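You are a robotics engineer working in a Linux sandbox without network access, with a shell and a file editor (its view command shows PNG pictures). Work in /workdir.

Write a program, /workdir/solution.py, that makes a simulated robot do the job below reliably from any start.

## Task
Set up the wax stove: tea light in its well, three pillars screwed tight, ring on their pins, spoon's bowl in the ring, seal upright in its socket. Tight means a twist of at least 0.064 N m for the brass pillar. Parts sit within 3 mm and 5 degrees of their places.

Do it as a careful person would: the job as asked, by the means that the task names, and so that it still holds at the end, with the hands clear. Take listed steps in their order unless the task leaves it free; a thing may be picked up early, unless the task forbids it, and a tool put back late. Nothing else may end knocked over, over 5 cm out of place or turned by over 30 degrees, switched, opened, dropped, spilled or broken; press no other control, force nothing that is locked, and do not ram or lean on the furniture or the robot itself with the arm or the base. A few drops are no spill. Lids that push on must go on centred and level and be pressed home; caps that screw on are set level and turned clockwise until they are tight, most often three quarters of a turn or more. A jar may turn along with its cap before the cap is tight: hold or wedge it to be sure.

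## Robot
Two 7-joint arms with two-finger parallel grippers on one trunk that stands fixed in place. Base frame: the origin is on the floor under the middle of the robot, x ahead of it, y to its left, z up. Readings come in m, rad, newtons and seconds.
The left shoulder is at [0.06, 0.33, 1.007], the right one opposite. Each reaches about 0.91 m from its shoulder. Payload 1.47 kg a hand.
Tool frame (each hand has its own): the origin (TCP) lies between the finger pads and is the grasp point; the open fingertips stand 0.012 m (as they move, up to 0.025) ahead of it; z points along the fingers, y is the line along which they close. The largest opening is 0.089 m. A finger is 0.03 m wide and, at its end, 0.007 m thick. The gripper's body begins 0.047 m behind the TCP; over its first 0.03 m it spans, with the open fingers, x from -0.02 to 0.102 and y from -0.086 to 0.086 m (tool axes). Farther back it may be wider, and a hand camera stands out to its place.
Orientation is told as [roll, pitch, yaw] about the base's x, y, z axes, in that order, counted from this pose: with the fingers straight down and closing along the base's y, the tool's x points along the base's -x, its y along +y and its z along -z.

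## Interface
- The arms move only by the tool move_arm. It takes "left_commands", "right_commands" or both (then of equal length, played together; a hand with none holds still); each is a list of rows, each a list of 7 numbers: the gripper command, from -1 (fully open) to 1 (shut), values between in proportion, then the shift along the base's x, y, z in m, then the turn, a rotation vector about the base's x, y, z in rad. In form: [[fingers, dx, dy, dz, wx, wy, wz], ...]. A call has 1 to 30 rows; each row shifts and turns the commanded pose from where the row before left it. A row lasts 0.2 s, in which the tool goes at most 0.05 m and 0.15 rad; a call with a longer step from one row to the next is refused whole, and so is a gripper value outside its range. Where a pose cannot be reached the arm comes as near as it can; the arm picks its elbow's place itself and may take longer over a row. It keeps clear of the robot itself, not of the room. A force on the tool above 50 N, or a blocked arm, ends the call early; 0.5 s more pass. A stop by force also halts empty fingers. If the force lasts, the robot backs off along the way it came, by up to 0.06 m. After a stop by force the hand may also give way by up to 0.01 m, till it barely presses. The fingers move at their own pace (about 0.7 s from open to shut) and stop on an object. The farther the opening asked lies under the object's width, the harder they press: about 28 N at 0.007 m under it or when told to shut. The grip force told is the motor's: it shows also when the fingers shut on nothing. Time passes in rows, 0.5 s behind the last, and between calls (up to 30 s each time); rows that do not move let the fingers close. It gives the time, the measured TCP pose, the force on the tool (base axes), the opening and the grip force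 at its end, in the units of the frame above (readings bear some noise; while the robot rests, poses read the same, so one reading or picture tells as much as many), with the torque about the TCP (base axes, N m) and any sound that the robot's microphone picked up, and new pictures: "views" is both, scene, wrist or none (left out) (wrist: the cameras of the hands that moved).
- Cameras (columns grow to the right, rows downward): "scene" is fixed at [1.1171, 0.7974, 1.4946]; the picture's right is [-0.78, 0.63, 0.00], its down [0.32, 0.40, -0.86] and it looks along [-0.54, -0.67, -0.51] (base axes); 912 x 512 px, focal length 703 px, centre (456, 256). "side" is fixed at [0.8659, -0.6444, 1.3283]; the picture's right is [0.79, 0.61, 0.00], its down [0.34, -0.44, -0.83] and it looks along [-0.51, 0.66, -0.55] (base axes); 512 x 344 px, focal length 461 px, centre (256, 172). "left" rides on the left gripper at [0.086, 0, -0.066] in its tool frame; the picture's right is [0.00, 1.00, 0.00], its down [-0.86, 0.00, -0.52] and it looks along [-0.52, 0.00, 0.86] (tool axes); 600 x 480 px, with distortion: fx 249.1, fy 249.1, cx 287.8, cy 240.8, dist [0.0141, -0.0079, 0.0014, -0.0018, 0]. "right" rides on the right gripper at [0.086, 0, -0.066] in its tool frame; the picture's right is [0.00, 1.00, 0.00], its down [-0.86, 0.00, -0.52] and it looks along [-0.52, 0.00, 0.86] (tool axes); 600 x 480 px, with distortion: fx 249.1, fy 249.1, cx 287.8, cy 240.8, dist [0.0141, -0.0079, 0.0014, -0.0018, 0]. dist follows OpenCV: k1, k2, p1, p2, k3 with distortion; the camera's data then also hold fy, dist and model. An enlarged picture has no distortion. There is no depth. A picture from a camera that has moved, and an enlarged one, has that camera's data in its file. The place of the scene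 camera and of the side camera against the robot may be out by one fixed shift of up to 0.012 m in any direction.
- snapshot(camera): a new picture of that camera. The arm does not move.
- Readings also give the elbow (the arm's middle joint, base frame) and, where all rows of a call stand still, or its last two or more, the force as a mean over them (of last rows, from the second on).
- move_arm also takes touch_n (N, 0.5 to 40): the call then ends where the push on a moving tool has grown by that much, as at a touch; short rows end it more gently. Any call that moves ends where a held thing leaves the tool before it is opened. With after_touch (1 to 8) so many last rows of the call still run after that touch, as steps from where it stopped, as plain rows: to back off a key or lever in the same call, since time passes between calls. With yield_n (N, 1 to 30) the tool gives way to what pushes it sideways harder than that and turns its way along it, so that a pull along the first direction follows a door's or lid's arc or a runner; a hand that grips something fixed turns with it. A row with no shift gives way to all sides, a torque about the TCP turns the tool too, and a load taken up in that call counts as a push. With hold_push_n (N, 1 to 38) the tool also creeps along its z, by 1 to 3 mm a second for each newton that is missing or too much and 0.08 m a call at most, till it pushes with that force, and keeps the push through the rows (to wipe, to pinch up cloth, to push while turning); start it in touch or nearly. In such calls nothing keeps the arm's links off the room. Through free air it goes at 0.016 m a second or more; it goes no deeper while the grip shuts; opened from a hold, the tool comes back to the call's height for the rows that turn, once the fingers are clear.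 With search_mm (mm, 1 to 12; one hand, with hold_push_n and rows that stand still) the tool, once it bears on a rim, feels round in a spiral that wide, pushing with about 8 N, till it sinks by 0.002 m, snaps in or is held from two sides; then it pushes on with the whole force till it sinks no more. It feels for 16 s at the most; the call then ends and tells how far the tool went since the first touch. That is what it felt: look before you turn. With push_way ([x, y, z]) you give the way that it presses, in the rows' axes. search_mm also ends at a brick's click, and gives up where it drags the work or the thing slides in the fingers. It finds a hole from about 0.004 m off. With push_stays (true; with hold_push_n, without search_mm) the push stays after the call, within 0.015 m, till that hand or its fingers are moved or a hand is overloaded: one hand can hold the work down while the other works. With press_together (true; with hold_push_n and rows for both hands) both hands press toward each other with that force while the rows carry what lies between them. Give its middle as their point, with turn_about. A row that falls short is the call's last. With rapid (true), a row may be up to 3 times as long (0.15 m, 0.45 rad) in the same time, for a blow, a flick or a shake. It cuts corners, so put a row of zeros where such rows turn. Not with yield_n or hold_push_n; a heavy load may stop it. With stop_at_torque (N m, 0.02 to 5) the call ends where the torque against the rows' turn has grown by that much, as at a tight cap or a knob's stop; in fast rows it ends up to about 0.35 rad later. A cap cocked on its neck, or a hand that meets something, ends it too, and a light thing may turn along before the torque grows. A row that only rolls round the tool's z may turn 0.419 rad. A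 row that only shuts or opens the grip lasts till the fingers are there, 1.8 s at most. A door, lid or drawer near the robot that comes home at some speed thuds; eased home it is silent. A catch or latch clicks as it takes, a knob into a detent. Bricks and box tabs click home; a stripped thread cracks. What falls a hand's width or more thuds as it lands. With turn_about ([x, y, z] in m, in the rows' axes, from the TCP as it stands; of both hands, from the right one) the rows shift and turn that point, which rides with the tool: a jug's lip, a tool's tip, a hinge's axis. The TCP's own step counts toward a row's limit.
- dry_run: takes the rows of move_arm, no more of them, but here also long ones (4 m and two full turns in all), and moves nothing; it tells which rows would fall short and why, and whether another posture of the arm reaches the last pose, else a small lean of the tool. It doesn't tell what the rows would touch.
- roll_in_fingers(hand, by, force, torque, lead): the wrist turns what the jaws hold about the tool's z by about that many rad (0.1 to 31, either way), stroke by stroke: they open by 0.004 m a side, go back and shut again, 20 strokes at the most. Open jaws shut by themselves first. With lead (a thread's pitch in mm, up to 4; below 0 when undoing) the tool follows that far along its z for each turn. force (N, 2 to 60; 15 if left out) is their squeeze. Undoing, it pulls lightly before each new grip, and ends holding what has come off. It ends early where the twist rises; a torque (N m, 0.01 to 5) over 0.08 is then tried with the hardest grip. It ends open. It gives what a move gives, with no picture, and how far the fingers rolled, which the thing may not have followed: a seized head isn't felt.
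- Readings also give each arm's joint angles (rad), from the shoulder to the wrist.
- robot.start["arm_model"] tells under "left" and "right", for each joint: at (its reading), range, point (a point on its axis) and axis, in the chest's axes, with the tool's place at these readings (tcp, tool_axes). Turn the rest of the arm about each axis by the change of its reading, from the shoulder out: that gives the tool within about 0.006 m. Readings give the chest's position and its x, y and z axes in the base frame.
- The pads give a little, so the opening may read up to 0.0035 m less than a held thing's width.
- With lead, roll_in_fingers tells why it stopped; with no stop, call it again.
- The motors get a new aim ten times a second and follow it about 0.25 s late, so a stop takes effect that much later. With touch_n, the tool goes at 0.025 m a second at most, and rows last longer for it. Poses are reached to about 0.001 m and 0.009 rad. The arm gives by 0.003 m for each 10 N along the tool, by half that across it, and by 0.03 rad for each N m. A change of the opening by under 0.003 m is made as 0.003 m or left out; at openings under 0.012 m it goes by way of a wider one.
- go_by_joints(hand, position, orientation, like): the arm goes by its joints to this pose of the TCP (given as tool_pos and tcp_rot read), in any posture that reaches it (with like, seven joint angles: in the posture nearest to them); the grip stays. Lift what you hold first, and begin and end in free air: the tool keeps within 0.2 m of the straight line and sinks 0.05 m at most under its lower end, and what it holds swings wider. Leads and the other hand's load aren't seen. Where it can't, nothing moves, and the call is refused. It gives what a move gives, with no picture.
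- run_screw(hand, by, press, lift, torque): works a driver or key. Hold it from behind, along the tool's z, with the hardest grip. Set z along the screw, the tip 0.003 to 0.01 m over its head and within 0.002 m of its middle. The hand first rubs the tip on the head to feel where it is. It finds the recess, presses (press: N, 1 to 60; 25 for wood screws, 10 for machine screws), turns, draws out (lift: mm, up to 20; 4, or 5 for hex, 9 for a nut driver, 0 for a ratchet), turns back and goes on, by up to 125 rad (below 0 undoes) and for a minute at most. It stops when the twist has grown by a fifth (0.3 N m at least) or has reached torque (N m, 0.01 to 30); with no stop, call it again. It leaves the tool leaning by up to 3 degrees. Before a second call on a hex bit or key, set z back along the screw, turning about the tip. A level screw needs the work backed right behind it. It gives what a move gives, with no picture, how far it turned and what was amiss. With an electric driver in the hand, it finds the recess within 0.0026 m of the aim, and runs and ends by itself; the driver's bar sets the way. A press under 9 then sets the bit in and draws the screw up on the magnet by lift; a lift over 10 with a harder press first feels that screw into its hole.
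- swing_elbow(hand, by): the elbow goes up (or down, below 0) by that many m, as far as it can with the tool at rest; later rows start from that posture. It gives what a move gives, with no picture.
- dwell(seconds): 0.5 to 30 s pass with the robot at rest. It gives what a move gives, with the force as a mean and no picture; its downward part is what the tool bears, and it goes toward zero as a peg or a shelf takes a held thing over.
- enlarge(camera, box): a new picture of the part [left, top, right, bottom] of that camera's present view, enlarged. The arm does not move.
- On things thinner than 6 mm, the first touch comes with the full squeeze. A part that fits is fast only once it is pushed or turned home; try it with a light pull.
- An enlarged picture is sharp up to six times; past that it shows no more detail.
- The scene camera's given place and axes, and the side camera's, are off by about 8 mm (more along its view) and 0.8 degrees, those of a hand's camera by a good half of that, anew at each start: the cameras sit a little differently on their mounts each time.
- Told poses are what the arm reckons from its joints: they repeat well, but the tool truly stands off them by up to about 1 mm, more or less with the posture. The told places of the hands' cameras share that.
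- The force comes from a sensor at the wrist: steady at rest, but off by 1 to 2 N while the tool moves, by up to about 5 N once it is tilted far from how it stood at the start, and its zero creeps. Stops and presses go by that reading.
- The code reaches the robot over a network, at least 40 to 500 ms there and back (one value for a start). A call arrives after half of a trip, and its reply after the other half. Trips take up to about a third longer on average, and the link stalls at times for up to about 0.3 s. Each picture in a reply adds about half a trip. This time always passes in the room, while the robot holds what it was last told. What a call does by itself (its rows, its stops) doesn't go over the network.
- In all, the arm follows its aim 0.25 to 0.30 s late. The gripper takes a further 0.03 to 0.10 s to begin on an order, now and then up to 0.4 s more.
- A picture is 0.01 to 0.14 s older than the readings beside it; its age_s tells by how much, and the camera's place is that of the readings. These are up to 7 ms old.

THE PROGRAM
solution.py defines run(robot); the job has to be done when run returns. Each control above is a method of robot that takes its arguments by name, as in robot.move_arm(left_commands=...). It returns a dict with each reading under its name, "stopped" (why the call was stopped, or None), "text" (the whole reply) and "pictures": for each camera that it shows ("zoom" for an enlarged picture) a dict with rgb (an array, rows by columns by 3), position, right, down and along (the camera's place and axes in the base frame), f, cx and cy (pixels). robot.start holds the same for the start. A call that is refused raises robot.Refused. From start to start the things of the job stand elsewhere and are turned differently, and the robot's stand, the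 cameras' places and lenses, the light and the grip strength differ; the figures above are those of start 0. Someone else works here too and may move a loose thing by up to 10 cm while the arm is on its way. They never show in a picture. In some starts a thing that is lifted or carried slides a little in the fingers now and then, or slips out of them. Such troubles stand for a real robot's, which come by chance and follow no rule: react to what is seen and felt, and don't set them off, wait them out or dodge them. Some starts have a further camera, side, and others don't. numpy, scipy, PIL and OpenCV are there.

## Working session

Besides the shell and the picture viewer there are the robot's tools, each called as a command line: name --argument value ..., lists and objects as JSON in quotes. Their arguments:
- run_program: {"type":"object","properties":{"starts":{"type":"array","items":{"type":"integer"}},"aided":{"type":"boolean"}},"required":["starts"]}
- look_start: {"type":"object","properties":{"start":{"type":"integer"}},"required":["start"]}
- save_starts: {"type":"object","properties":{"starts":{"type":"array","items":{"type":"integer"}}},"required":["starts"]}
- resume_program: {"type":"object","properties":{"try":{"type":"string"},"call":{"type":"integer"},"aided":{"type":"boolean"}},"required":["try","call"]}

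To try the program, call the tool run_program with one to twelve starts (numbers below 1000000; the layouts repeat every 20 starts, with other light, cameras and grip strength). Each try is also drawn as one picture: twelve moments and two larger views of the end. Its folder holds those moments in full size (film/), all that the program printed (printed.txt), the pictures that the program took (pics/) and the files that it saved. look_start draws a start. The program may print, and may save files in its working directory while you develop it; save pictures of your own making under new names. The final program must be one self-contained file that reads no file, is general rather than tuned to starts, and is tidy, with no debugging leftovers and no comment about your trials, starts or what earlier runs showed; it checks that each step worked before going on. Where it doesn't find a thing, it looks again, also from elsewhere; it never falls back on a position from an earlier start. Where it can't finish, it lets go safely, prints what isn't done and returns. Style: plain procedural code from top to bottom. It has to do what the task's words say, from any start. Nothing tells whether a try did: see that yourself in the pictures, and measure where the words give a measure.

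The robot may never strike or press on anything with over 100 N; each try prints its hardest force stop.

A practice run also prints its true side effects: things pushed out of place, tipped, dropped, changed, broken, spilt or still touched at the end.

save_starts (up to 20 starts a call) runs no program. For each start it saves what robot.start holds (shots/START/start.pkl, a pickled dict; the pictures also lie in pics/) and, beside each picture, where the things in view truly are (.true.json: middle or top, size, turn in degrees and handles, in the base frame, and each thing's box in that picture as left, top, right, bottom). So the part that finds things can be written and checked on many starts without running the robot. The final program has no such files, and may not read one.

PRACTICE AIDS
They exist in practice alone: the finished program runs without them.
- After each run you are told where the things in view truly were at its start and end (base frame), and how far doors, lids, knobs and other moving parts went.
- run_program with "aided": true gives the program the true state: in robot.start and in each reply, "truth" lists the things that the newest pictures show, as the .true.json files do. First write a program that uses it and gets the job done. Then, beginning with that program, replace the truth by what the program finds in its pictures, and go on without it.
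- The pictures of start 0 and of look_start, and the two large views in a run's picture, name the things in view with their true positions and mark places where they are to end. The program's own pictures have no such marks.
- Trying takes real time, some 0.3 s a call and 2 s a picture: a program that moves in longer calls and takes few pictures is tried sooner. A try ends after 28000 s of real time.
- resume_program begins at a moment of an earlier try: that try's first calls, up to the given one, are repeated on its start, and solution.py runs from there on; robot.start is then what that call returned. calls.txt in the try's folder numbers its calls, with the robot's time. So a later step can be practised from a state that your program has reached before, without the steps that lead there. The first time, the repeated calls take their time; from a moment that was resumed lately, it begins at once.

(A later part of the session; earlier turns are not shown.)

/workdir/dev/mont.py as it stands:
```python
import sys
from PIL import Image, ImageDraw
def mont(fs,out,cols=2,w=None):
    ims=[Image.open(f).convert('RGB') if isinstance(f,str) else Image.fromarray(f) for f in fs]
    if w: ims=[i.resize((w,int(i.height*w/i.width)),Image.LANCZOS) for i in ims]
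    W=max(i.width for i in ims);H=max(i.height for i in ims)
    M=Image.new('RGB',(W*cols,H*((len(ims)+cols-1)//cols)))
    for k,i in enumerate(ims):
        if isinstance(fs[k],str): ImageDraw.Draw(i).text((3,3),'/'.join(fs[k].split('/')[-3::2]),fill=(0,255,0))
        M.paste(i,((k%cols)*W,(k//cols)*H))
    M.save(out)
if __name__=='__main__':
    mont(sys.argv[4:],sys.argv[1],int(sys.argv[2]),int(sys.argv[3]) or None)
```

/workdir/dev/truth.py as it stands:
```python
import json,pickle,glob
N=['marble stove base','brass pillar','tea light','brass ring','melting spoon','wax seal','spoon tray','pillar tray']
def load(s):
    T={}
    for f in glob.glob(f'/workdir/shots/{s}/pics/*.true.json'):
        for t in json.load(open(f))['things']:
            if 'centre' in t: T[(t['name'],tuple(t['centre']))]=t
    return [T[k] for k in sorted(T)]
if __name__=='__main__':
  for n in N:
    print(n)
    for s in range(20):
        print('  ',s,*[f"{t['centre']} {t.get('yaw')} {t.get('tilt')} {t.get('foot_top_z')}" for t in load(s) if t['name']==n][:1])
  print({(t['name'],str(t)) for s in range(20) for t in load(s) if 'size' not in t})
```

```bash
cd /workdir; cat src/e_find.py src/f_plan.py
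```

```text
# ---------------------------------------------------------------- finding things

COUNT = {"base": 1, "tray": 2, "tea light": 1, "pillar": 3, "ring": 1, "spoon": 1, "seal": 1}
ZONES = np.array([(0.55, 0.0), (0.55, 0.25), (0.53, -0.24), (0.5, 0.48), (0.5, -0.48),
                  (0.72, 0.16), (0.72, -0.16)])
MATCHED = 0.5


def likeness(views, m, places, axes):
    """How well the views show a mark of a part at each of the places and axes; 1 is best."""
    pairs = []
    for view in views:
        into_view = view.pose[:3, :3].T
        origins = ((places - view.pose[:3, 3]) @ into_view.T).astype(np.float32)[:, None]
        turned = (into_view @ axes).astype(np.float32)
        values = []
        for points in (m.inside, m.outside):
            seen = origins + (turned @ points.T.astype(np.float32)).swapaxes(-1, -2)
            pixels = seen[..., :2] / np.maximum(seen[..., 2:], MM) * view.f + view.centre
            values.append(sample(view.maps[m.channel], pixels))
        pairs.append(np.clip((values[0] - values[1]) / m.contrast, -1, 1))
    pairs = np.hstack(pairs)
    return np.nansum(pairs, 1) / np.maximum(np.isfinite(pairs).sum(1), 0.7 * pairs.shape[1])


def candidates(views, name, spot, radius, heights):
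    """Rough poses of a part whose first mark lies near the spot at one of the heights, best first."""
    first, *others = MARKS[name]
    middle = first.inside.mean(0)
    steps = np.arange(-radius, radius, 3 * MM)
    places = np.stack(np.meshgrid(spot[0] + steps, spot[1] + steps, heights), -1).reshape(-1, 3)
    scores = likeness(views, first, places - middle, np.eye(3))
    best = np.argsort(-scores)[:1000]
    axes = np.tile(ATTITUDES[name], (len(best), 1, 1))
    places, scores = (np.repeat(a[best], len(ATTITUDES[name]), 0) for a in (places, scores))
    for m in others:
        scores = scores + likeness(views, m, places - axes @ middle, axes)
        best = np.argsort(-scores)[:20000]
        places, axes, scores = places[best], axes[best], scores[best]
    found = []
    while len(found) < 3 + 2 * COUNT[name] and len(scores) and scores[0] > 0.35 * len(MARKS[name]):
        found.append(frame(places[0] - axes[0] @ middle, axes[0]))
        rest = norm(places - places[0], axis=1) > 12 * MM
        places, axes, scores = places[rest], axes[rest], scores[rest]
    return found


def lying(T):
    return T[2, 2] < 0.5


def middle_of(name, T):
    return apply(T, SHAPES[name][0].points.mean(0))


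def fit_loose(views, name, T, reaches=(6, 4, 3, 2, 1.5, 1.2)):
    """Fits a part that rests by itself; tall and flat-bottomed things can only stand plumb."""
    plumb = name in ("pillar", "seal", "tray") and not lying(T)
    tilt = 0.002 if plumb else 0.02 if name == "base" else 0.15
    return fit(views, SHAPES[name], T, [0.01, 0.01, 0.01, tilt, tilt, 0.15], reaches,
               frame(middle_of(name, T)))


def detect(job, views, name, spot, radius):
    """The poses near the spot at which the views show a part that is not yet in its place."""
    rests = {"tray": [16], "base": range(4, 46, 6)}.get(name, range(5, 52, 6))
    fits = [fit_loose(views, name, T) for T in
            candidates(views, name, spot, radius, job.table + np.array(rests) * MM)]
    taken = [job.base @ T for other, T in job.done if other == name]
    found = []
    for T, matched in sorted(fits, key=lambda f: -f[1]):
        apart = [norm(middle_of(name, T) - middle_of(name, U)) for U in taken + found]
        if matched > (0.2 if name == "base" else 0.45) and min(apart, default=1) > 0.022:
            found.append(T)
    return found[:COUNT[name] - len(taken)]


def view_from(job, hand, point, radius, twist, distance, pitch=0.0):
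    """Brings the hand's camera to bear on a point, and takes a picture."""
    axes = posed(job, hand, point, twist)[:3, :3] @ turn(pitch * Y)
    for away in distance + np.arange(0, 0.2, 0.02):
        T = eased(job, hand, frame(point - axes @ apply(LENS, away * Z), axes), point)
        if apply(T, carried_points(job, hand))[:, 2].min() > job.table + CRUISE:
            break
    travel(job, hand, T)
    return look(job, hand, point, radius)


def two_views(job, hand, spot, radius, twists):
    take_turn(job, hand)
    if gap(job, hand) < 0.08:
        rise(job, hand)
        set_fingers(job, hand, OPEN)
    point = np.r_[spot[:2], job.table + 0.02]
    order = sorted(twists, key=lambda t: abs(t - twist_now(job, hand)))
    return [view_from(job, hand, point, radius, t, 0.14 + radius) for t in order]


def nearer_hand(spot):
    return "left" if spot[1] > 0 else "right"


def survey(job, hand, spot, radius, twists, with_trays=False):
    """Looks at a part of the table from two sides, and notes anew what lies there."""
    views = two_views(job, hand, spot, radius, twists)
    fresh = {}
    for name, poses in job.loose.items():
        if sum(other == name for other, _ in job.done) < COUNT[name]:
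            fresh[name] = detect(job, views, name, spot, radius)
            elsewhere = [T for T in poses if norm(T[:2, 3] - spot[:2]) > 0.7 * radius
                         and all(norm(T[:3, 3] - U[:3, 3]) > 0.03 for U in fresh[name])]
            poses[:] = (fresh[name] + elsewhere)[:COUNT[name]]
    for T in detect(job, views, "tray", spot, radius) if with_trays else []:
        job.fixed += [("tray", T), ("tray floor", T)]
        for U in (T, T @ spin(np.pi)):
            if np.mean([likeness(views, m, U[None, :3, 3], U[:3, :3]) for m in MARKS["fittings"]]) > 0.3:
                job.fixed.append(("fittings", U))
    return views, fresh


def search_plan(job, last_seen):
    """Where to look, how wide and from which sides: at the last places first, then all over."""
    for spot in last_seen:
        yield spot, 0.16, (1.0, 2.7)
    for twists in ((0.6, 2.4), (3.6, 5.4)):
        for spot in sorted(ZONES, key=lambda z: norm(z - last_seen[0][:2]) if last_seen else 0):
            yield spot, 0.22, twists


def find(job, name):
    """Gives the views that show a loose part, and the poses of all of that kind in them."""
    for spot, radius, twists in search_plan(job, [T[:3, 3] for T in job.loose[name]]):
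        views, fresh = survey(job, nearer_hand(spot), spot, radius, twists)
        if fresh[name]:
            return views, fresh[name]
    raise Unfinished(f"the {name} is nowhere to be seen")


def find_base(job, hand):
    last_seen = [] if job.base is None else [job.base[:3, 3]]
    for spot, radius, twists in search_plan(job, last_seen):
        found = detect(job, two_views(job, hand, spot, radius, twists), "base", spot, radius + 0.06)
        if found:
            job.base = found[0]
            return
    raise Unfinished("the stove's base is nowhere to be seen")


def calibrate(job, hand):
    """Finds how the camera sits on its mount, from views of the base; tells whether that worked."""
    take_turn(job, hand)
    sights, spread = [], [0.02] * 3 + [0.03] * 3
    for twist, pitch, distance in ((0.6, -0.35, 0.22), (0.6, 0.15, 0.22), (1.7, 0, 0.2),
                                   (2.9, 0.35, 0.22), (2.9, -0.2, 0.22)):
        view = view_from(job, hand, job.base[:3, 3], 0.115, twist, distance, pitch)
        T, _ = fit([view], SHAPES["base"][:3], job.base, spread, (14, 10, 7, 5, 3, 2))
        T, matched = fit([view], SHAPES["base"], T, spread, (2, 1, 0.6, 0.5))
        if matched > MATCHED:
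            sights.append((view.wrist @ LENS, inv(view.pose) @ T))

    def misses(x):
        errors = [inv(job.base @ nudge(x[6:])) @ camera @ nudge(x[:6]) @ seen for camera, seen in sights]
        return np.concatenate([np.r_[e[:3, 3], 0.2 * rotvec(e[:3, :3])] for e in errors]) / MM

    if len(sights) < 4:
        return False
    solution = least_squares(misses, np.zeros(12), x_scale=MM)
    if solution.fun.std() > 0.5:
        return False
    job.mount[hand], job.base = nudge(solution.x[:6]), job.base @ nudge(solution.x[6:])
    job.table = apply(job.base, block((-90, 90), (-40, 40), [0]))[:, 2].min() - SLAB_HEIGHT
    return True


def get_bearings(job):
    """Finds the base, calibrates both hand cameras on it, and takes stock of the table."""
    for hand, zone in (("right", ZONES[2]), ("left", ZONES[1])):
        for attempt in range(4):
            if attempt or job.base is None:
                find_base(job, hand)
            if calibrate(job, hand):
                break
        else:
            raise Unfinished(f"the {hand} camera's views of the base do not agree")
        survey(job, hand, zone + [0, job.base[1, 3]], 0.22, (0.6, 2.4), with_trays=True)


# ---------------------------------------------------------------- choosing a hand and a grip

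TOO_COSTLY = 40


def obstacles(job, near, leave_out=None):
    """The points of the things round a place, each set with the margin that the hand should keep."""
    things = job.fixed + [("slab", job.base), ("studs", job.base)]
    things = [(name, T, 1 if name in ("slab", "tray floor") else 2) for name, T in things]
    things += [(name, job.base @ T, 3) for name, T in job.done]
    things += [(name, T, 7) for name, poses in job.loose.items() for T in poses if T is not leave_out]
    sets = [(apply(T, BODIES[name]), margin * MM) for name, T, margin in things]
    sets += [(points, 2 * MM) for points in job.felt]
    sets = [(points[norm(points[:, :2] - near[:2], axis=1) < (0.09 if margin == MM else 0.3)], margin)
            for points, margin in sets]
    return [(points, margin) for points, margin in sets if len(points)]


def crowding(T, opening, sets, floor):
    """A cost that grows as the hand at pose T comes near to the floor or the obstacles."""
    boxes = hand_boxes(opening)
    lowest = apply(T, hand_corners(opening))[:, 2].min()
    shares = [MM / max(lowest - floor, 0.1 * MM)]
    for points, margin in sets:
        local = apply(inv(T), points[points[:, 2] > lowest - 5 * margin])
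        local[:, 1] = abs(local[:, 1])
        outside = np.maximum(np.maximum(boxes[:, 0] - local[:, None], local[:, None] - boxes[:, 1]), 0)
        shares.append(margin / max(np.sqrt((outside ** 2).sum(2).min(initial=1)), 0.1 * MM))
    return 2 * np.sum(np.square(shares))


def awkwardness(job, hand, T):
    lean, twist = lean_and_twist(job, hand, T)
    spare = FULL_STRETCH - stretch(job, hand, T)
    if spare < 0 or not 0.4 < twist < 5.9 or norm(lean) > 1.15:
        return np.inf
    return 3 * norm(lean) + 0.08 * (twist - np.pi) ** 2 + 2 * max(0, 1 - spare / 0.025) ** 2


def grips(job, name, T):
    """All ways to take the part at pose T, each with its cost apart from the arm's."""
    sets = obstacles(job, middle_of(name, T), T)
    own = [(apply(T, BODIES[name]), 1.5 * MM)]
    bottom = own[0][0][:, 2].min()
    floor = max(job.table, bottom) if bottom < job.table + 4 * MM else job.table
    for way in (HOLDS_LYING if lying(T) else HOLDS).get(name, []):
        if way.along is None:
            upright, yaws = turn(swing(Z, T[:3, 2])), circle(36)
        else:
            upright, yaws = np.eye(3), heading(T[:3, :3] @ way.along) + circle(2)
        for yaw, lean, beyond in product(yaws, way.leans, way.beyonds):
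            point = np.array([-way.aside if lean > 0 else way.aside, 0, fingertip(way.width) - beyond])
            pose = frame(apply(T, way.point), upright @ turn(yaw * Z) @ turn(lean * Y) @ DOWN) @ frame(-point)
            held = inv(pose) @ T
            cost, opening = min((crowding(pose, opening, sets + own, floor), opening)
                                for opening in np.minimum(way.width + np.array([14, 9, 5]) * MM, OPEN))
            cost += crowding(pose, way.width, sets, floor) + way.cost + 2 * (1 - beyond / way.beyonds[0])
            if name == "spoon" and held[0, 3] < 0:
                cost += 3  # the fingers would hide the bowl from the camera
            if cost < TOO_COSTLY:
                yield SimpleNamespace(name=name, held=held, point=point, width=way.width,
                                      opening=opening, cost=cost, source=T)


def turns_of(name):
    """The turns about its upright axis in which a part may sit in its place."""
    if name == "spoon":
        return np.linspace(0.9, 2 * np.pi - 0.9, 27)  # the handle leaves the socket free
    return circle(3 if name == "ring" else 36)


def best_seat(job, hand, grip, places, sets):
    """The cheapest of the places, in the base's frame, for a part in this grip; and its cost."""
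    options = []
    for place, angle in product(places, turns_of(grip.name)):
        seat = place @ spin(angle)
        pose = job.base @ seat @ inv(grip.held)
        cost = awkwardness(job, hand, pose) + (1 + np.cos(angle) if grip.name == "spoon" else 0)
        options.append((cost, seat, pose))
    best = np.inf, None
    for cost, seat, pose in sorted(options, key=lambda option: option[0]):
        if cost < best[0]:
            cost += max(crowding(pose, opening, sets, job.table)
                        for opening in (grip.width, let_go_opening(grip)))
            best = min(best, (cost, seat), key=lambda option: option[0])
    return best


def let_go_opening(grip):
    return min(grip.width + 10 * MM, OPEN)


def within_reach(job, hand, grip, seat):
    """Asks the robot whether the arm can make the whole way."""
    take, put = grip.source @ inv(grip.held), job.base @ seat @ inv(grip.held)
    points = np.vstack([hand_corners(grip.width), apply(grip.held, BODIES[grip.name])])
    over_take, over_put = overhead(job, hand, take, points), overhead(job, hand, put, points)
    poses, twist = [tool(job, hand)], twist_now(job, hand)
    for goal in (over_take, take, over_take, over_put, put):
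        poses += path(job, hand, poses[-1], goal, (twist, np.pi), 0.3, 1.0)[1:]
        twist = np.pi
    try:
        reply = call(job, "dry_run", **{hand + "_commands": rows_along(job, hand, poses)})
    except job.robot.Refused:
        return False
    return "fall short" not in reply["text"]


def plan(job, name, poses, places):
    """The hand, grip and seat by which one of the parts at these poses is best brought to a place."""
    options = []
    for T in poses:
        for grip, hand in product(list(grips(job, name, T)), SIDE):
            cost = grip.cost + awkwardness(job, hand, T @ inv(grip.held)) + (hand in job.parked)
            options.append((cost, hand, grip))
    plans = []
    for cost, hand, grip in sorted(options, key=lambda option: option[0]):
        if cost > TOO_COSTLY or len(plans) >= 12 and cost > min(p[0] for p in plans):
            break
        sets = obstacles(job, apply(job.base, places[0][:3, 3]), grip.source)
        seat_cost, seat = best_seat(job, hand, grip, places, sets)
        if cost + seat_cost < TOO_COSTLY:
            plans.append((cost + seat_cost, hand, grip, seat))
    for _, hand, grip, seat in sorted(plans, key=lambda p: p[0])[:12]:
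        take_turn(job, hand)
        if within_reach(job, hand, grip, seat):
            return hand, grip, seat
    return None
```

```bash
cd /workdir; cat src/g_steps.py; cat dev/hook.py dev/lib.py dev/build.sh
```

```text
# ---------------------------------------------------------------- the steps

ENTRY = {"tea light": WELL_DEPTH, "pillar": STUD_HEIGHT, "ring": 6.1 * MM, "spoon": 13.1 * MM,
         "seal": SOCKET_DEPTH}
SIGHT = {"tea light": 0.035, "pillar": 0.04, "ring": 0.055, "spoon": 0.08, "seal": 0.055}
THREAD = 2.3 * MM
RESTS = [frame(np.array(at) * MM) for at in ((15, 28, 0), (15, -28, 0), (82, 30, 0), (82, -30, 0))]
FINE = (3, 2, 1, 0.6, 0.5)


def centre_of(name, T):
    return apply(T, (BODIES[name].min(0) + BODIES[name].max(0)) / 2)


def solids(name, T):
    return [apply(T, BODIES[name])] if name == "tea light" else [
        apply(T, part.points) for part in SHAPES[name] if part.kind == "solid"]


def on_the_stove(job):
    return [points for name, T in job.done for points in solids(name, job.base @ T)]


def look_again(job, hand, name, T, views):
    """Checks that a loose part is still at pose T, and gives its pose from all views of it."""
    view = look(job, hand, centre_of(name, T), SIGHT[name])
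    found, matched = fit_loose([view], name, T, FINE)
    if matched < 0.4 or norm(middle_of(name, found) - middle_of(name, T)) > 4 * MM:
        raise Setback(f"the {name} is not where it was seen")
    views.append(view)
    return fit_loose(views, name, T, FINE[1:])[0]


def pick_up(job, hand, grip, views):
    name, T = grip.name, grip.source
    travel(job, hand, T @ inv(grip.held))
    set_fingers(job, hand, grip.opening)
    T = look_again(job, hand, name, T, views)
    pose = grip.source @ inv(grip.held)
    pose[:3, 3] = apply(T @ inv(grip.held), grip.point) - pose[:3, :3] @ grip.point
    touched = move(job, hand, pose, 0.01, touch_n=3)
    if touched:
        tips = hand_boxes(grip.opening)[0].T
        tips = block(np.linspace(*tips[0] / MM, 7), np.r_[tips[1], -tips[1]] / MM, tips[2, 1:] / MM)
        job.felt.append(apply(tool(job, hand), tips))
        raise Setback(f"the fingers met something beside the {name}")
    trim(job, hand, pose, grip.point, 0.5 * MM)
    T = look_again(job, hand, name, T, views)
    set_fingers(job, hand, 0)
    settle(job)
    if not -4 * MM < gap(job, hand) - grip.width < 2.5 * MM:
        set_fingers(job, hand, grip.opening)
        raise Setback(f"the fingers did not close on the {name} alone")
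    job.loose[name] = [U for U in job.loose[name] if U is not grip.source]
    grip.held, grip.source = inv(tool(job, hand)) @ T, T
    job.load[hand] = grip


def measure_load(job, hand, view):
    """Finds how the part sits in the fingers now, and tells how far it has slid."""
    grip = job.load[hand]
    roll = 0.15 if grip.name == "spoon" else 0.005
    spread, basis = [0.004, 0.0005, 0.004, roll, 0.2, 0.01], view.wrist @ frame(grip.point)
    before = view.wrist @ grip.held
    T, matched = fit([view], SHAPES[grip.name], before, spread, (5,) + FINE, basis)
    for angle, shift in product((0, -0.2, 0.2, -0.45, 0.45), (0, 8 * MM)) if matched < 0.6 else ():
        guess = raised(basis @ nudge(np.r_[0, 0, 0, angle * Y]) @ inv(basis) @ before, -shift)
        other = fit([view], SHAPES[grip.name], guess, spread, (8, 5) + FINE, basis)
        if other[1] > matched + 0.05:
            T, matched = other
    if matched < 0.3:
        return 0.0
    grip.held = inv(view.wrist) @ T
    return norm(apply(T, BODIES[grip.name]) - apply(before, BODIES[grip.name]), axis=1).max()


def measure_base(job, hand, view):
    """Finds the base anew in a view; tells whether it is there."""
    load = job.load[hand]
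    hidden = on_the_stove(job) + (solids(load.name, view.wrist @ load.held) if load else [])
    spread = [0.003, 0.003, 0.0007, 0.002, 0.002, 0.02]
    T, matched = fit([view], SHAPES["base"], job.base, spread, (5,) + FINE, hidden=hidden)
    if matched > 0.4:
        job.base = T
    return matched > 0.4


def carry_over(job, hand, seat):
    """Brings the load over its seat, and checks there that it and the base are as they were."""
    grip = job.load[hand]
    for _ in range(4):
        take_turn(job, hand)
        travel(job, hand, job.base @ seat @ inv(grip.held))
        spot, load = apply(job.base, seat[:3, 3]), centre_of(grip.name, tool(job, hand) @ grip.held)
        view = look(job, hand, (spot + load) / 2, 0.05 + SIGHT[grip.name])
        slid = measure_load(job, hand, view)
        there = measure_base(job, hand, view)
        if there and slid < 3 * MM:
            return seat
        if not there:
            find_base(job, OTHER[hand])
        _, seat = best_seat(job, hand, grip, [seat @ spin(-heading(seat[:3, 0]))], obstacles(job, spot))
        if seat is None:
            break
    raise Setback(f"the {grip.name} could not be brought over its place")


def lower_into(job, hand, seat, entry, rest):
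    """Lowers the load into a seat that is entry deep; tells whether it went down to rest above it."""
    grip = job.load[hand]

    def aim(height):
        return job.base @ frame(height * Z) @ seat @ inv(grip.held)

    def height():
        settle(job)
        return (inv(job.base @ seat) @ tool(job, hand) @ grip.held)[2, 3]

    for attempt in range(3):
        if move(job, hand, aim(entry + 8 * MM), 0.01, touch_n=3):
            move(job, hand, raised(tool(job, hand), 8 * MM))
        view = look(job, hand, centre_of(grip.name, job.base @ seat), 0.025 + SIGHT[grip.name])
        measure_load(job, hand, view)
        if not measure_base(job, hand, view):
            return False
        move(job, hand, aim(entry + 4 * MM), 0.01, touch_n=3)
        trim(job, hand, aim(entry + 4 * MM), grip.held[:3, 3])
        move(job, hand, raised(tool(job, hand), rest - entry - 7 * MM), 0.002, touch_n=3)
        if height() > rest + max(0.4 * (entry - rest), 2 * MM) and entry:
            play(job, hand, [[job.grip[hand], 0, 0, 0, 0, 0, 0]] * 3, hold_push_n=5,
                 search_mm=3 + attempt, push_way=(-job.base[:3, 2]).tolist())
        if height() < rest + max(0.4 * (entry - rest), 2 * MM):
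            return True
    return False


def let_go(job, hand):
    grip, job.load[hand] = job.load[hand], None
    job.loose[grip.name].insert(0, tool(job, hand) @ grip.held)
    set_fingers(job, hand, let_go_opening(grip))


def put_back(job, hand):
    """Sets the load down where it was taken from."""
    grip = job.load[hand]
    take_turn(job, hand)
    pose = grip.source @ inv(grip.held)
    travel(job, hand, pose)
    move(job, hand, raised(pose, -3 * MM), 0.005, touch_n=3)
    let_go(job, hand)


def screw_tight(job, hand, seat):
    """Turns the pillar that stands on its stud till it is tight; gives the hand that did so."""
    foot = job.base @ seat
    point, lean = apply(foot, (SCREW_HOLD + THREAD) * Z), swing(Z, foot[:3, 2])
    now = tool(job, hand)
    if norm(now[:3, 3] - point) > 2.5 * MM or angle_between(now[:3, 2], -foot[:3, 2]) > 0.035:
        let_go(job, hand)
        poses = {h: posed(job, h, point, np.pi, lean) for h in (hand, OTHER[hand])}
        hand = min(poses, key=lambda h: awkwardness(job, h, poses[h]) + (h in job.parked))
        if awkwardness(job, hand, poses[hand]) == np.inf:
            raise Unfinished("neither arm reaches a pillar's stud from above")
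        take_turn(job, hand)
        travel(job, hand, poses[hand])
        set_fingers(job, hand, 0.026)
        measure_base(job, hand, look(job, hand, foot[:3, 3], 0.08))
        pose = posed(job, hand, apply(job.base @ seat, (SCREW_HOLD + THREAD) * Z), np.pi, lean)
        if move(job, hand, pose, 0.01, touch_n=3):
            raise Setback("the fingers met something beside the pillar")
        trim(job, hand, pose, np.zeros(3))
    else:
        job.loose["pillar"].insert(0, foot)
        job.load[hand] = None
    for _ in range(2):
        reply = call(job, "roll_in_fingers", hand=hand, by=22, force=15, torque=0.085, lead=0.8)
        if "twist" in (reply["stopped"] or ""):
            call(job, "roll_in_fingers", hand=hand, by=0.5, force=15, torque=0.1)
            set_fingers(job, hand, 0.026)
            return hand
    set_fingers(job, hand, 0.026)
    raise Setback("the pillar did not come tight")


def sits_right(job, views, name, seat, within):
    """Tells whether the views show the part in its seat, given what is seen to cover it."""
    place = job.base @ seat
    above = [points for other, T in job.done if other != name and T[2, 3] > seat[2, 3]
             for points in solids(other, job.base @ T)]
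    T, matched = fit(views, SHAPES[name], place, [0.003] * 3 + [0.05] * 2 + [0.2], (5,) + FINE, hidden=above)
    off = inv(place) @ T
    return matched > 0.35 and norm(off[:3, 3]) < within and angle_between(off[:3, 2], Z) < np.radians(4)


def bring(job, name, places):
    """One go at taking a loose part to one of the places on the base, and making it fast."""
    views, poses = find(job, name)
    chosen = plan(job, name, poses, places)
    direct = chosen is not None
    if not direct and name in ("pillar", "seal"):
        chosen = plan(job, name, poses, RESTS)
    if chosen is None:
        job.felt.clear()
        raise Setback(f"no way was found to take the {name}")
    hand, grip, seat = chosen
    pick_up(job, hand, grip, views)
    entry, rest = (ENTRY[name], THREAD * (name == "pillar")) if direct else (0, 0)
    for _ in range(2):
        seat = carry_over(job, hand, seat)
        if lower_into(job, hand, seat, entry, rest):
            break
    else:
        raise Setback(f"the {name} did not go down into its place")
    if direct and name == "pillar":
        hand = screw_tight(job, hand, seat)
    else:
        let_go(job, hand)
    rise(job, hand)
    if direct:
        view = look(job, hand, centre_of(name, job.base @ seat), 0.025 + SIGHT[name])
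        job.done.append((name, seat))
        measure_base(job, hand, view)
        if not sits_right(job, [view], name, seat, 2 * MM):
            job.done.pop()
            raise Setback(f"the {name} does not sit right")
        job.loose[name].pop(0)


def install(job, name, places):
    """Brings a part to each of the places, beginning again after a setback."""
    setbacks = 0
    while True:
        free = [P for P in places if not any(other == name and norm(T[:3, 3] - P[:3, 3]) < MM
                                             for other, T in job.done)]
        if not free:
            return
        try:
            bring(job, name, free)
        except Setback as setback:
            print("Setback:", setback)
            setbacks += 1
            if setbacks > 5 + len(places):
                raise Unfinished(str(setback))
            free_hands(job)


def free_hands(job):
    """Sets down what the hands hold, and lifts them clear."""
    for hand in sorted(SIDE, key=lambda h: h in job.parked):
        try:
            if job.load[hand]:
                put_back(job, hand)
            rise(job, hand)
        except Setback as setback:
            print("Setback:", setback)


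STEPS = [("tea light", [frame(WELL - WELL_DEPTH * Z)]),
         ("pillar", [frame(at) for at in STUDS]),
         ("ring", [frame(WELL + PILLAR_HEIGHT * Z)]),
         ("spoon", [frame(WELL + (PILLAR_HEIGHT + RING_HEIGHT) * Z)]),
         ("seal", [frame(SOCKET - SOCKET_DEPTH * Z)])]


def new_job(robot):
    """What is known as the work goes on."""
    start = robot.start
    chest = np.array(start["chest position"])
    return SimpleNamespace(
        robot=robot, now=start, settled=False, lens=start["pictures"], parked=set(),
        shoulder={h: chest + start["arm_model"][h]["point"][0] for h in SIDE},
        grip={h: -1.0 for h in SIDE}, load={h: None for h in SIDE}, mount={h: np.eye(4) for h in SIDE},
        table=0.76,  # a first guess at its height, till the base has been measured
        base=None, fixed=[], felt=[], loose={name: [] for name, _ in STEPS}, done=[])


def run(robot):
    job = new_job(robot)
    try:
        get_bearings(job)
        for name, places in STEPS:
            install(job, name, places)
        print("The wax stove is set up.")
    except (Unfinished, Setback, robot.Refused) as trouble:
        done = [name for name, _ in job.done]
        print(f"Stopped: {trouble}. Not done:",
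              ", ".join(name for name, places in STEPS if done.count(name) < len(places)))
    free_hands(job)


# ---- DEV HOOKS
import pickle as _pk, time as _time, os as _os, builtins as _bi
np.set_printoptions(suppress=True, linewidth=200, precision=2)
_J = []
def say(*a):
    with open('dbg.txt', 'a') as f:
        _bi.print('%6.1f' % _J[0].now['t'] if _J else '', *a, file=f)
def print(*a):
    say('PRINT', *a); _bi.print(*a)
def show(T):
    return '%s ax %s yaw %.1f' % (np.round(T[:3, 3] * 1e3, 1), np.round(np.degrees(np.arcsin(T[:2, 2].clip(-1, 1))), 1), np.degrees(np.arctan2(T[1, 0], T[0, 0])))
_call, _look, _fit, _plan, _bring, _detect, _cal, _ml, _mb, _new = call, look, fit, plan, bring, detect, calibrate, measure_load, measure_base, new_job
_n = [0]; _last = [None]; _quiet = [0]
def call(job, control, **k):
    if not _J: _J.append(job)
    _n[0] += 1
    r = _call(job, control, **k); _last[0] = r
    if control == 'dry_run':
        if 'fall short' in r['text']: say('#%d' % _n[0], 'dry', r['text'][:200].replace('\n', ' '))
    elif control not in ('enlarge', 'dwell'):
        h = k.get('hand') or ('left' if 'left_commands' in k else 'right')
        opt = ' '.join('%s=%s' % (a, b) for a, b in k.items() if not a.endswith('_commands') and a not in ('hand', 'push_way'))
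        extra = [l for l in r['text'].split('\n') if not l.startswith(('left_', 'right_', 'chest', 't:', 'stopped', 'left joints', 'right joints'))]
        say('#%d' % _n[0], control if control != 'move_arm' else 'mv%d' % len(k[h + '_commands']), h[0], opt, np.array(r[h + '_tool_pos']) * 1e3, 'F', r[h + '_contact_force'], 'gap %.1f' % (1e3 * r[h + '_finger_gap']), 'j7 %.1f' % r[h + '_joint angles'][6], (r['stopped'] or '').replace('the force on the tool changed by as much as was asked; the commanded pose now lies on the row', 'TOUCH').replace('stopped in ', '')[:110].split("'s line")[0], *extra)
    return r
def look(job, hand, point, radius):
    v = _look(job, hand, point, radius); v.n = _n[0]
    d = {k: x for k, x in vars(v).items() if k != 'maps'}; d['gap'] = gap(job, hand); d['hand'] = hand
    d['file'] = sorted(f for f in _os.listdir('pics') if f.endswith('.png'))[-1] if _os.path.isdir('pics') else None
    d['jpg'] = cv2.imencode('.jpg', _last[0]['pictures']['zoom']['rgb'], [1, 98, cv2.IMWRITE_JPEG_SAMPLING_FACTOR, cv2.IMWRITE_JPEG_SAMPLING_FACTOR_444])[1]
    with open('views.pkl', 'ab') as f: _pk.dump(d, f)
    return v
def fit(views, shape, T, spread, reaches, basis=None, hidden=()):
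    out, q = _fit(views, shape, T, spread, reaches, basis, hidden)
    name = ([k for k in SHAPES if SHAPES[k][0] is shape[0]] + ['?'])[0]
    with open('fits.pkl', 'ab') as f: _pk.dump(dict(views=[getattr(v, 'n', -1) for v in views], name=name, T0=T, T=out, q=q, spread=spread, reaches=reaches, basis=basis, hidden=[h.astype('f4') for h in hidden], kind=_quiet[0]), f)
    if not _quiet[0]: say('   fit', name, [getattr(v, 'n', -1) for v in views], show(out), 'q %.2f' % q, 'moved', np.round((out[:3, 3] - T[:3, 3]) * 1e3, 1))
    elif _quiet[0] == 'detect': _qs.append(q)
    return out, q
_qs = []
def detect(job, views, name, spot, radius):
    _quiet[0] = 'detect'; del _qs[:]; t = _time.process_time()
    out = _detect(job, views, name, spot, radius); _quiet[0] = 0
    say('   detect', name, [v.n for v in views], '%.1fs' % (_time.process_time() - t), np.array(_qs), ' | '.join(show(T) for T in out))
    return out
def calibrate(job, hand):
    _quiet[0] = 'detect'; del _qs[:]
    ok = _cal(job, hand); _quiet[0] = 0
    say('CAL', hand, ok, np.array(_qs[1::2]), show(job.mount[hand]), 'base', show(job.base), 'table %.4f' % job.table); return ok
def plan(job, name, poses, places):
    t = _time.process_time(); out = _plan(job, name, poses, places)
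    if out:
        h, g, seat = out; a, b = g.source @ inv(g.held), job.base @ seat @ inv(g.held)
        say('PLAN', name, h, '%.1fs cost %.1f open %.0f' % (_time.process_time() - t, g.cost, g.opening * 1e3), 'held', show(g.held), 'seat', show(seat), *['lean %.2f tw %.2f st %.3f' % (norm(lean_and_twist(job, h, P)[0]), lean_and_twist(job, h, P)[1], stretch(job, h, P)) for P in (a, b)])
    return out
def measure_load(job, hand, view):
    b = job.load[hand].held; _quiet[0] = 'detect'; del _qs[:]; s = _ml(job, hand, view); _quiet[0] = 0
    say('   load [%d]' % view.n, show(b), '->', show(job.load[hand].held), 'q', np.array(_qs), 'slid %.1f' % (s * 1e3)); return s
def bring(job, name, places):
    say('BRING', name, 'after call', _n[0])
    with open('states.pkl', 'ab') as f: _pk.dump((_n[0], {k: v for k, v in vars(job).items() if k not in ('robot', 'now', 'lens')}, {h: {k: v for k, v in job.lens[h].items()} for h in SIDE} if not _os.path.getsize('states.pkl') else None), f)
    return _bring(job, name, places)
import sys,pickle,glob,os
sys.path.insert(0,'/workdir/dev')
for _f in sorted(glob.glob('/workdir/src/[a-y]_*.py')): exec(compile(open(_f).read(),_f,'exec'))
from truth import load as truth
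from mont import mont
np.set_printoptions(suppress=True,linewidth=200,precision=2)
def records(f):
    out=[]
    with open(f,'rb') as h:
        while True:
            try: out.append(pickle.load(h))
            except EOFError: return out
def mkview(d):
    v=SimpleNamespace(**d); v.rgb=cv2.imdecode(d['jpg'],1); v.maps=channels(v.rgb); blank_fingers(v,v.gap); return v
def views_of(run,ns=None): return [mkview(d) for d in records(run+'/views.pkl') if ns is None or d['n'] in ns]
def show(T): return '%s ax %s yaw %.1f'%(T[:3,3]*1e3,np.degrees(T[:2,2]),np.degrees(np.arctan2(T[1,0],T[0,0])))
def overlay(v,name,T,reach=1.5,hidden=(),size=400,channel=None,pad=1.35,shape=None):
    shape=shape or SHAPES[name]
    P=project(v,apply(T,np.vstack([p.points for p in shape]))); c=(P.min(0)+P.max(0))/2; k=size/(np.ptp(P,axis=0).max()*pad)
    src=v.rgb
    if channel:
        m=v.maps[channel]; lo,hi=np.nanpercentile(m,[.2,99.9]); src=np.dstack([(np.nan_to_num((m-lo)/(hi-lo)).clip(0,1)*255).astype(np.uint8)]*3)
    im=cv2.warpAffine(src,np.array([[k,0,size/2-k*c[0]],[0,k,size/2-k*c[1]]]),(size,size),flags=cv2.INTER_CUBIC)
    f=lambda p:tuple(np.round(((p-c)*k+size/2)*16).astype(int).tolist())
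    for part,spots,normals in visible_outlines(v,shape,T,list(hidden)):
        off,found,shown=find_edges(v,part,spots,normals,reach*MM)[:3]
        px=project(v,spots); sc=v.f/np.median(apply(inv(v.pose),spots)[:,2])
        for p,n,o,fo,sh in zip(px,normals,off,found,shown):
            cv2.circle(im,f(p),18,(0,255,0) if sh else (0,0,255),-1,cv2.LINE_AA,4)
            if fo: cv2.circle(im,f(p+n*o*sc),18,(255,0,255),-1,cv2.LINE_AA,4)
    cv2.putText(im,str(v.n),(3,12),0,.45,(255,255,0)); return im
#!/bin/bash
# build.sh [extra files]: dev build with hooks ; build.sh final : clean build
cd /workdir
if [ "$1" = final ]; then cat src/[a-y]_*.py > solution.py; else cat src/[a-y]_*.py dev/hook.py "$@" > solution.py; fi
python3 -m py_compile solution.py && wc -l solution.py; rm -rf __pycache__
```

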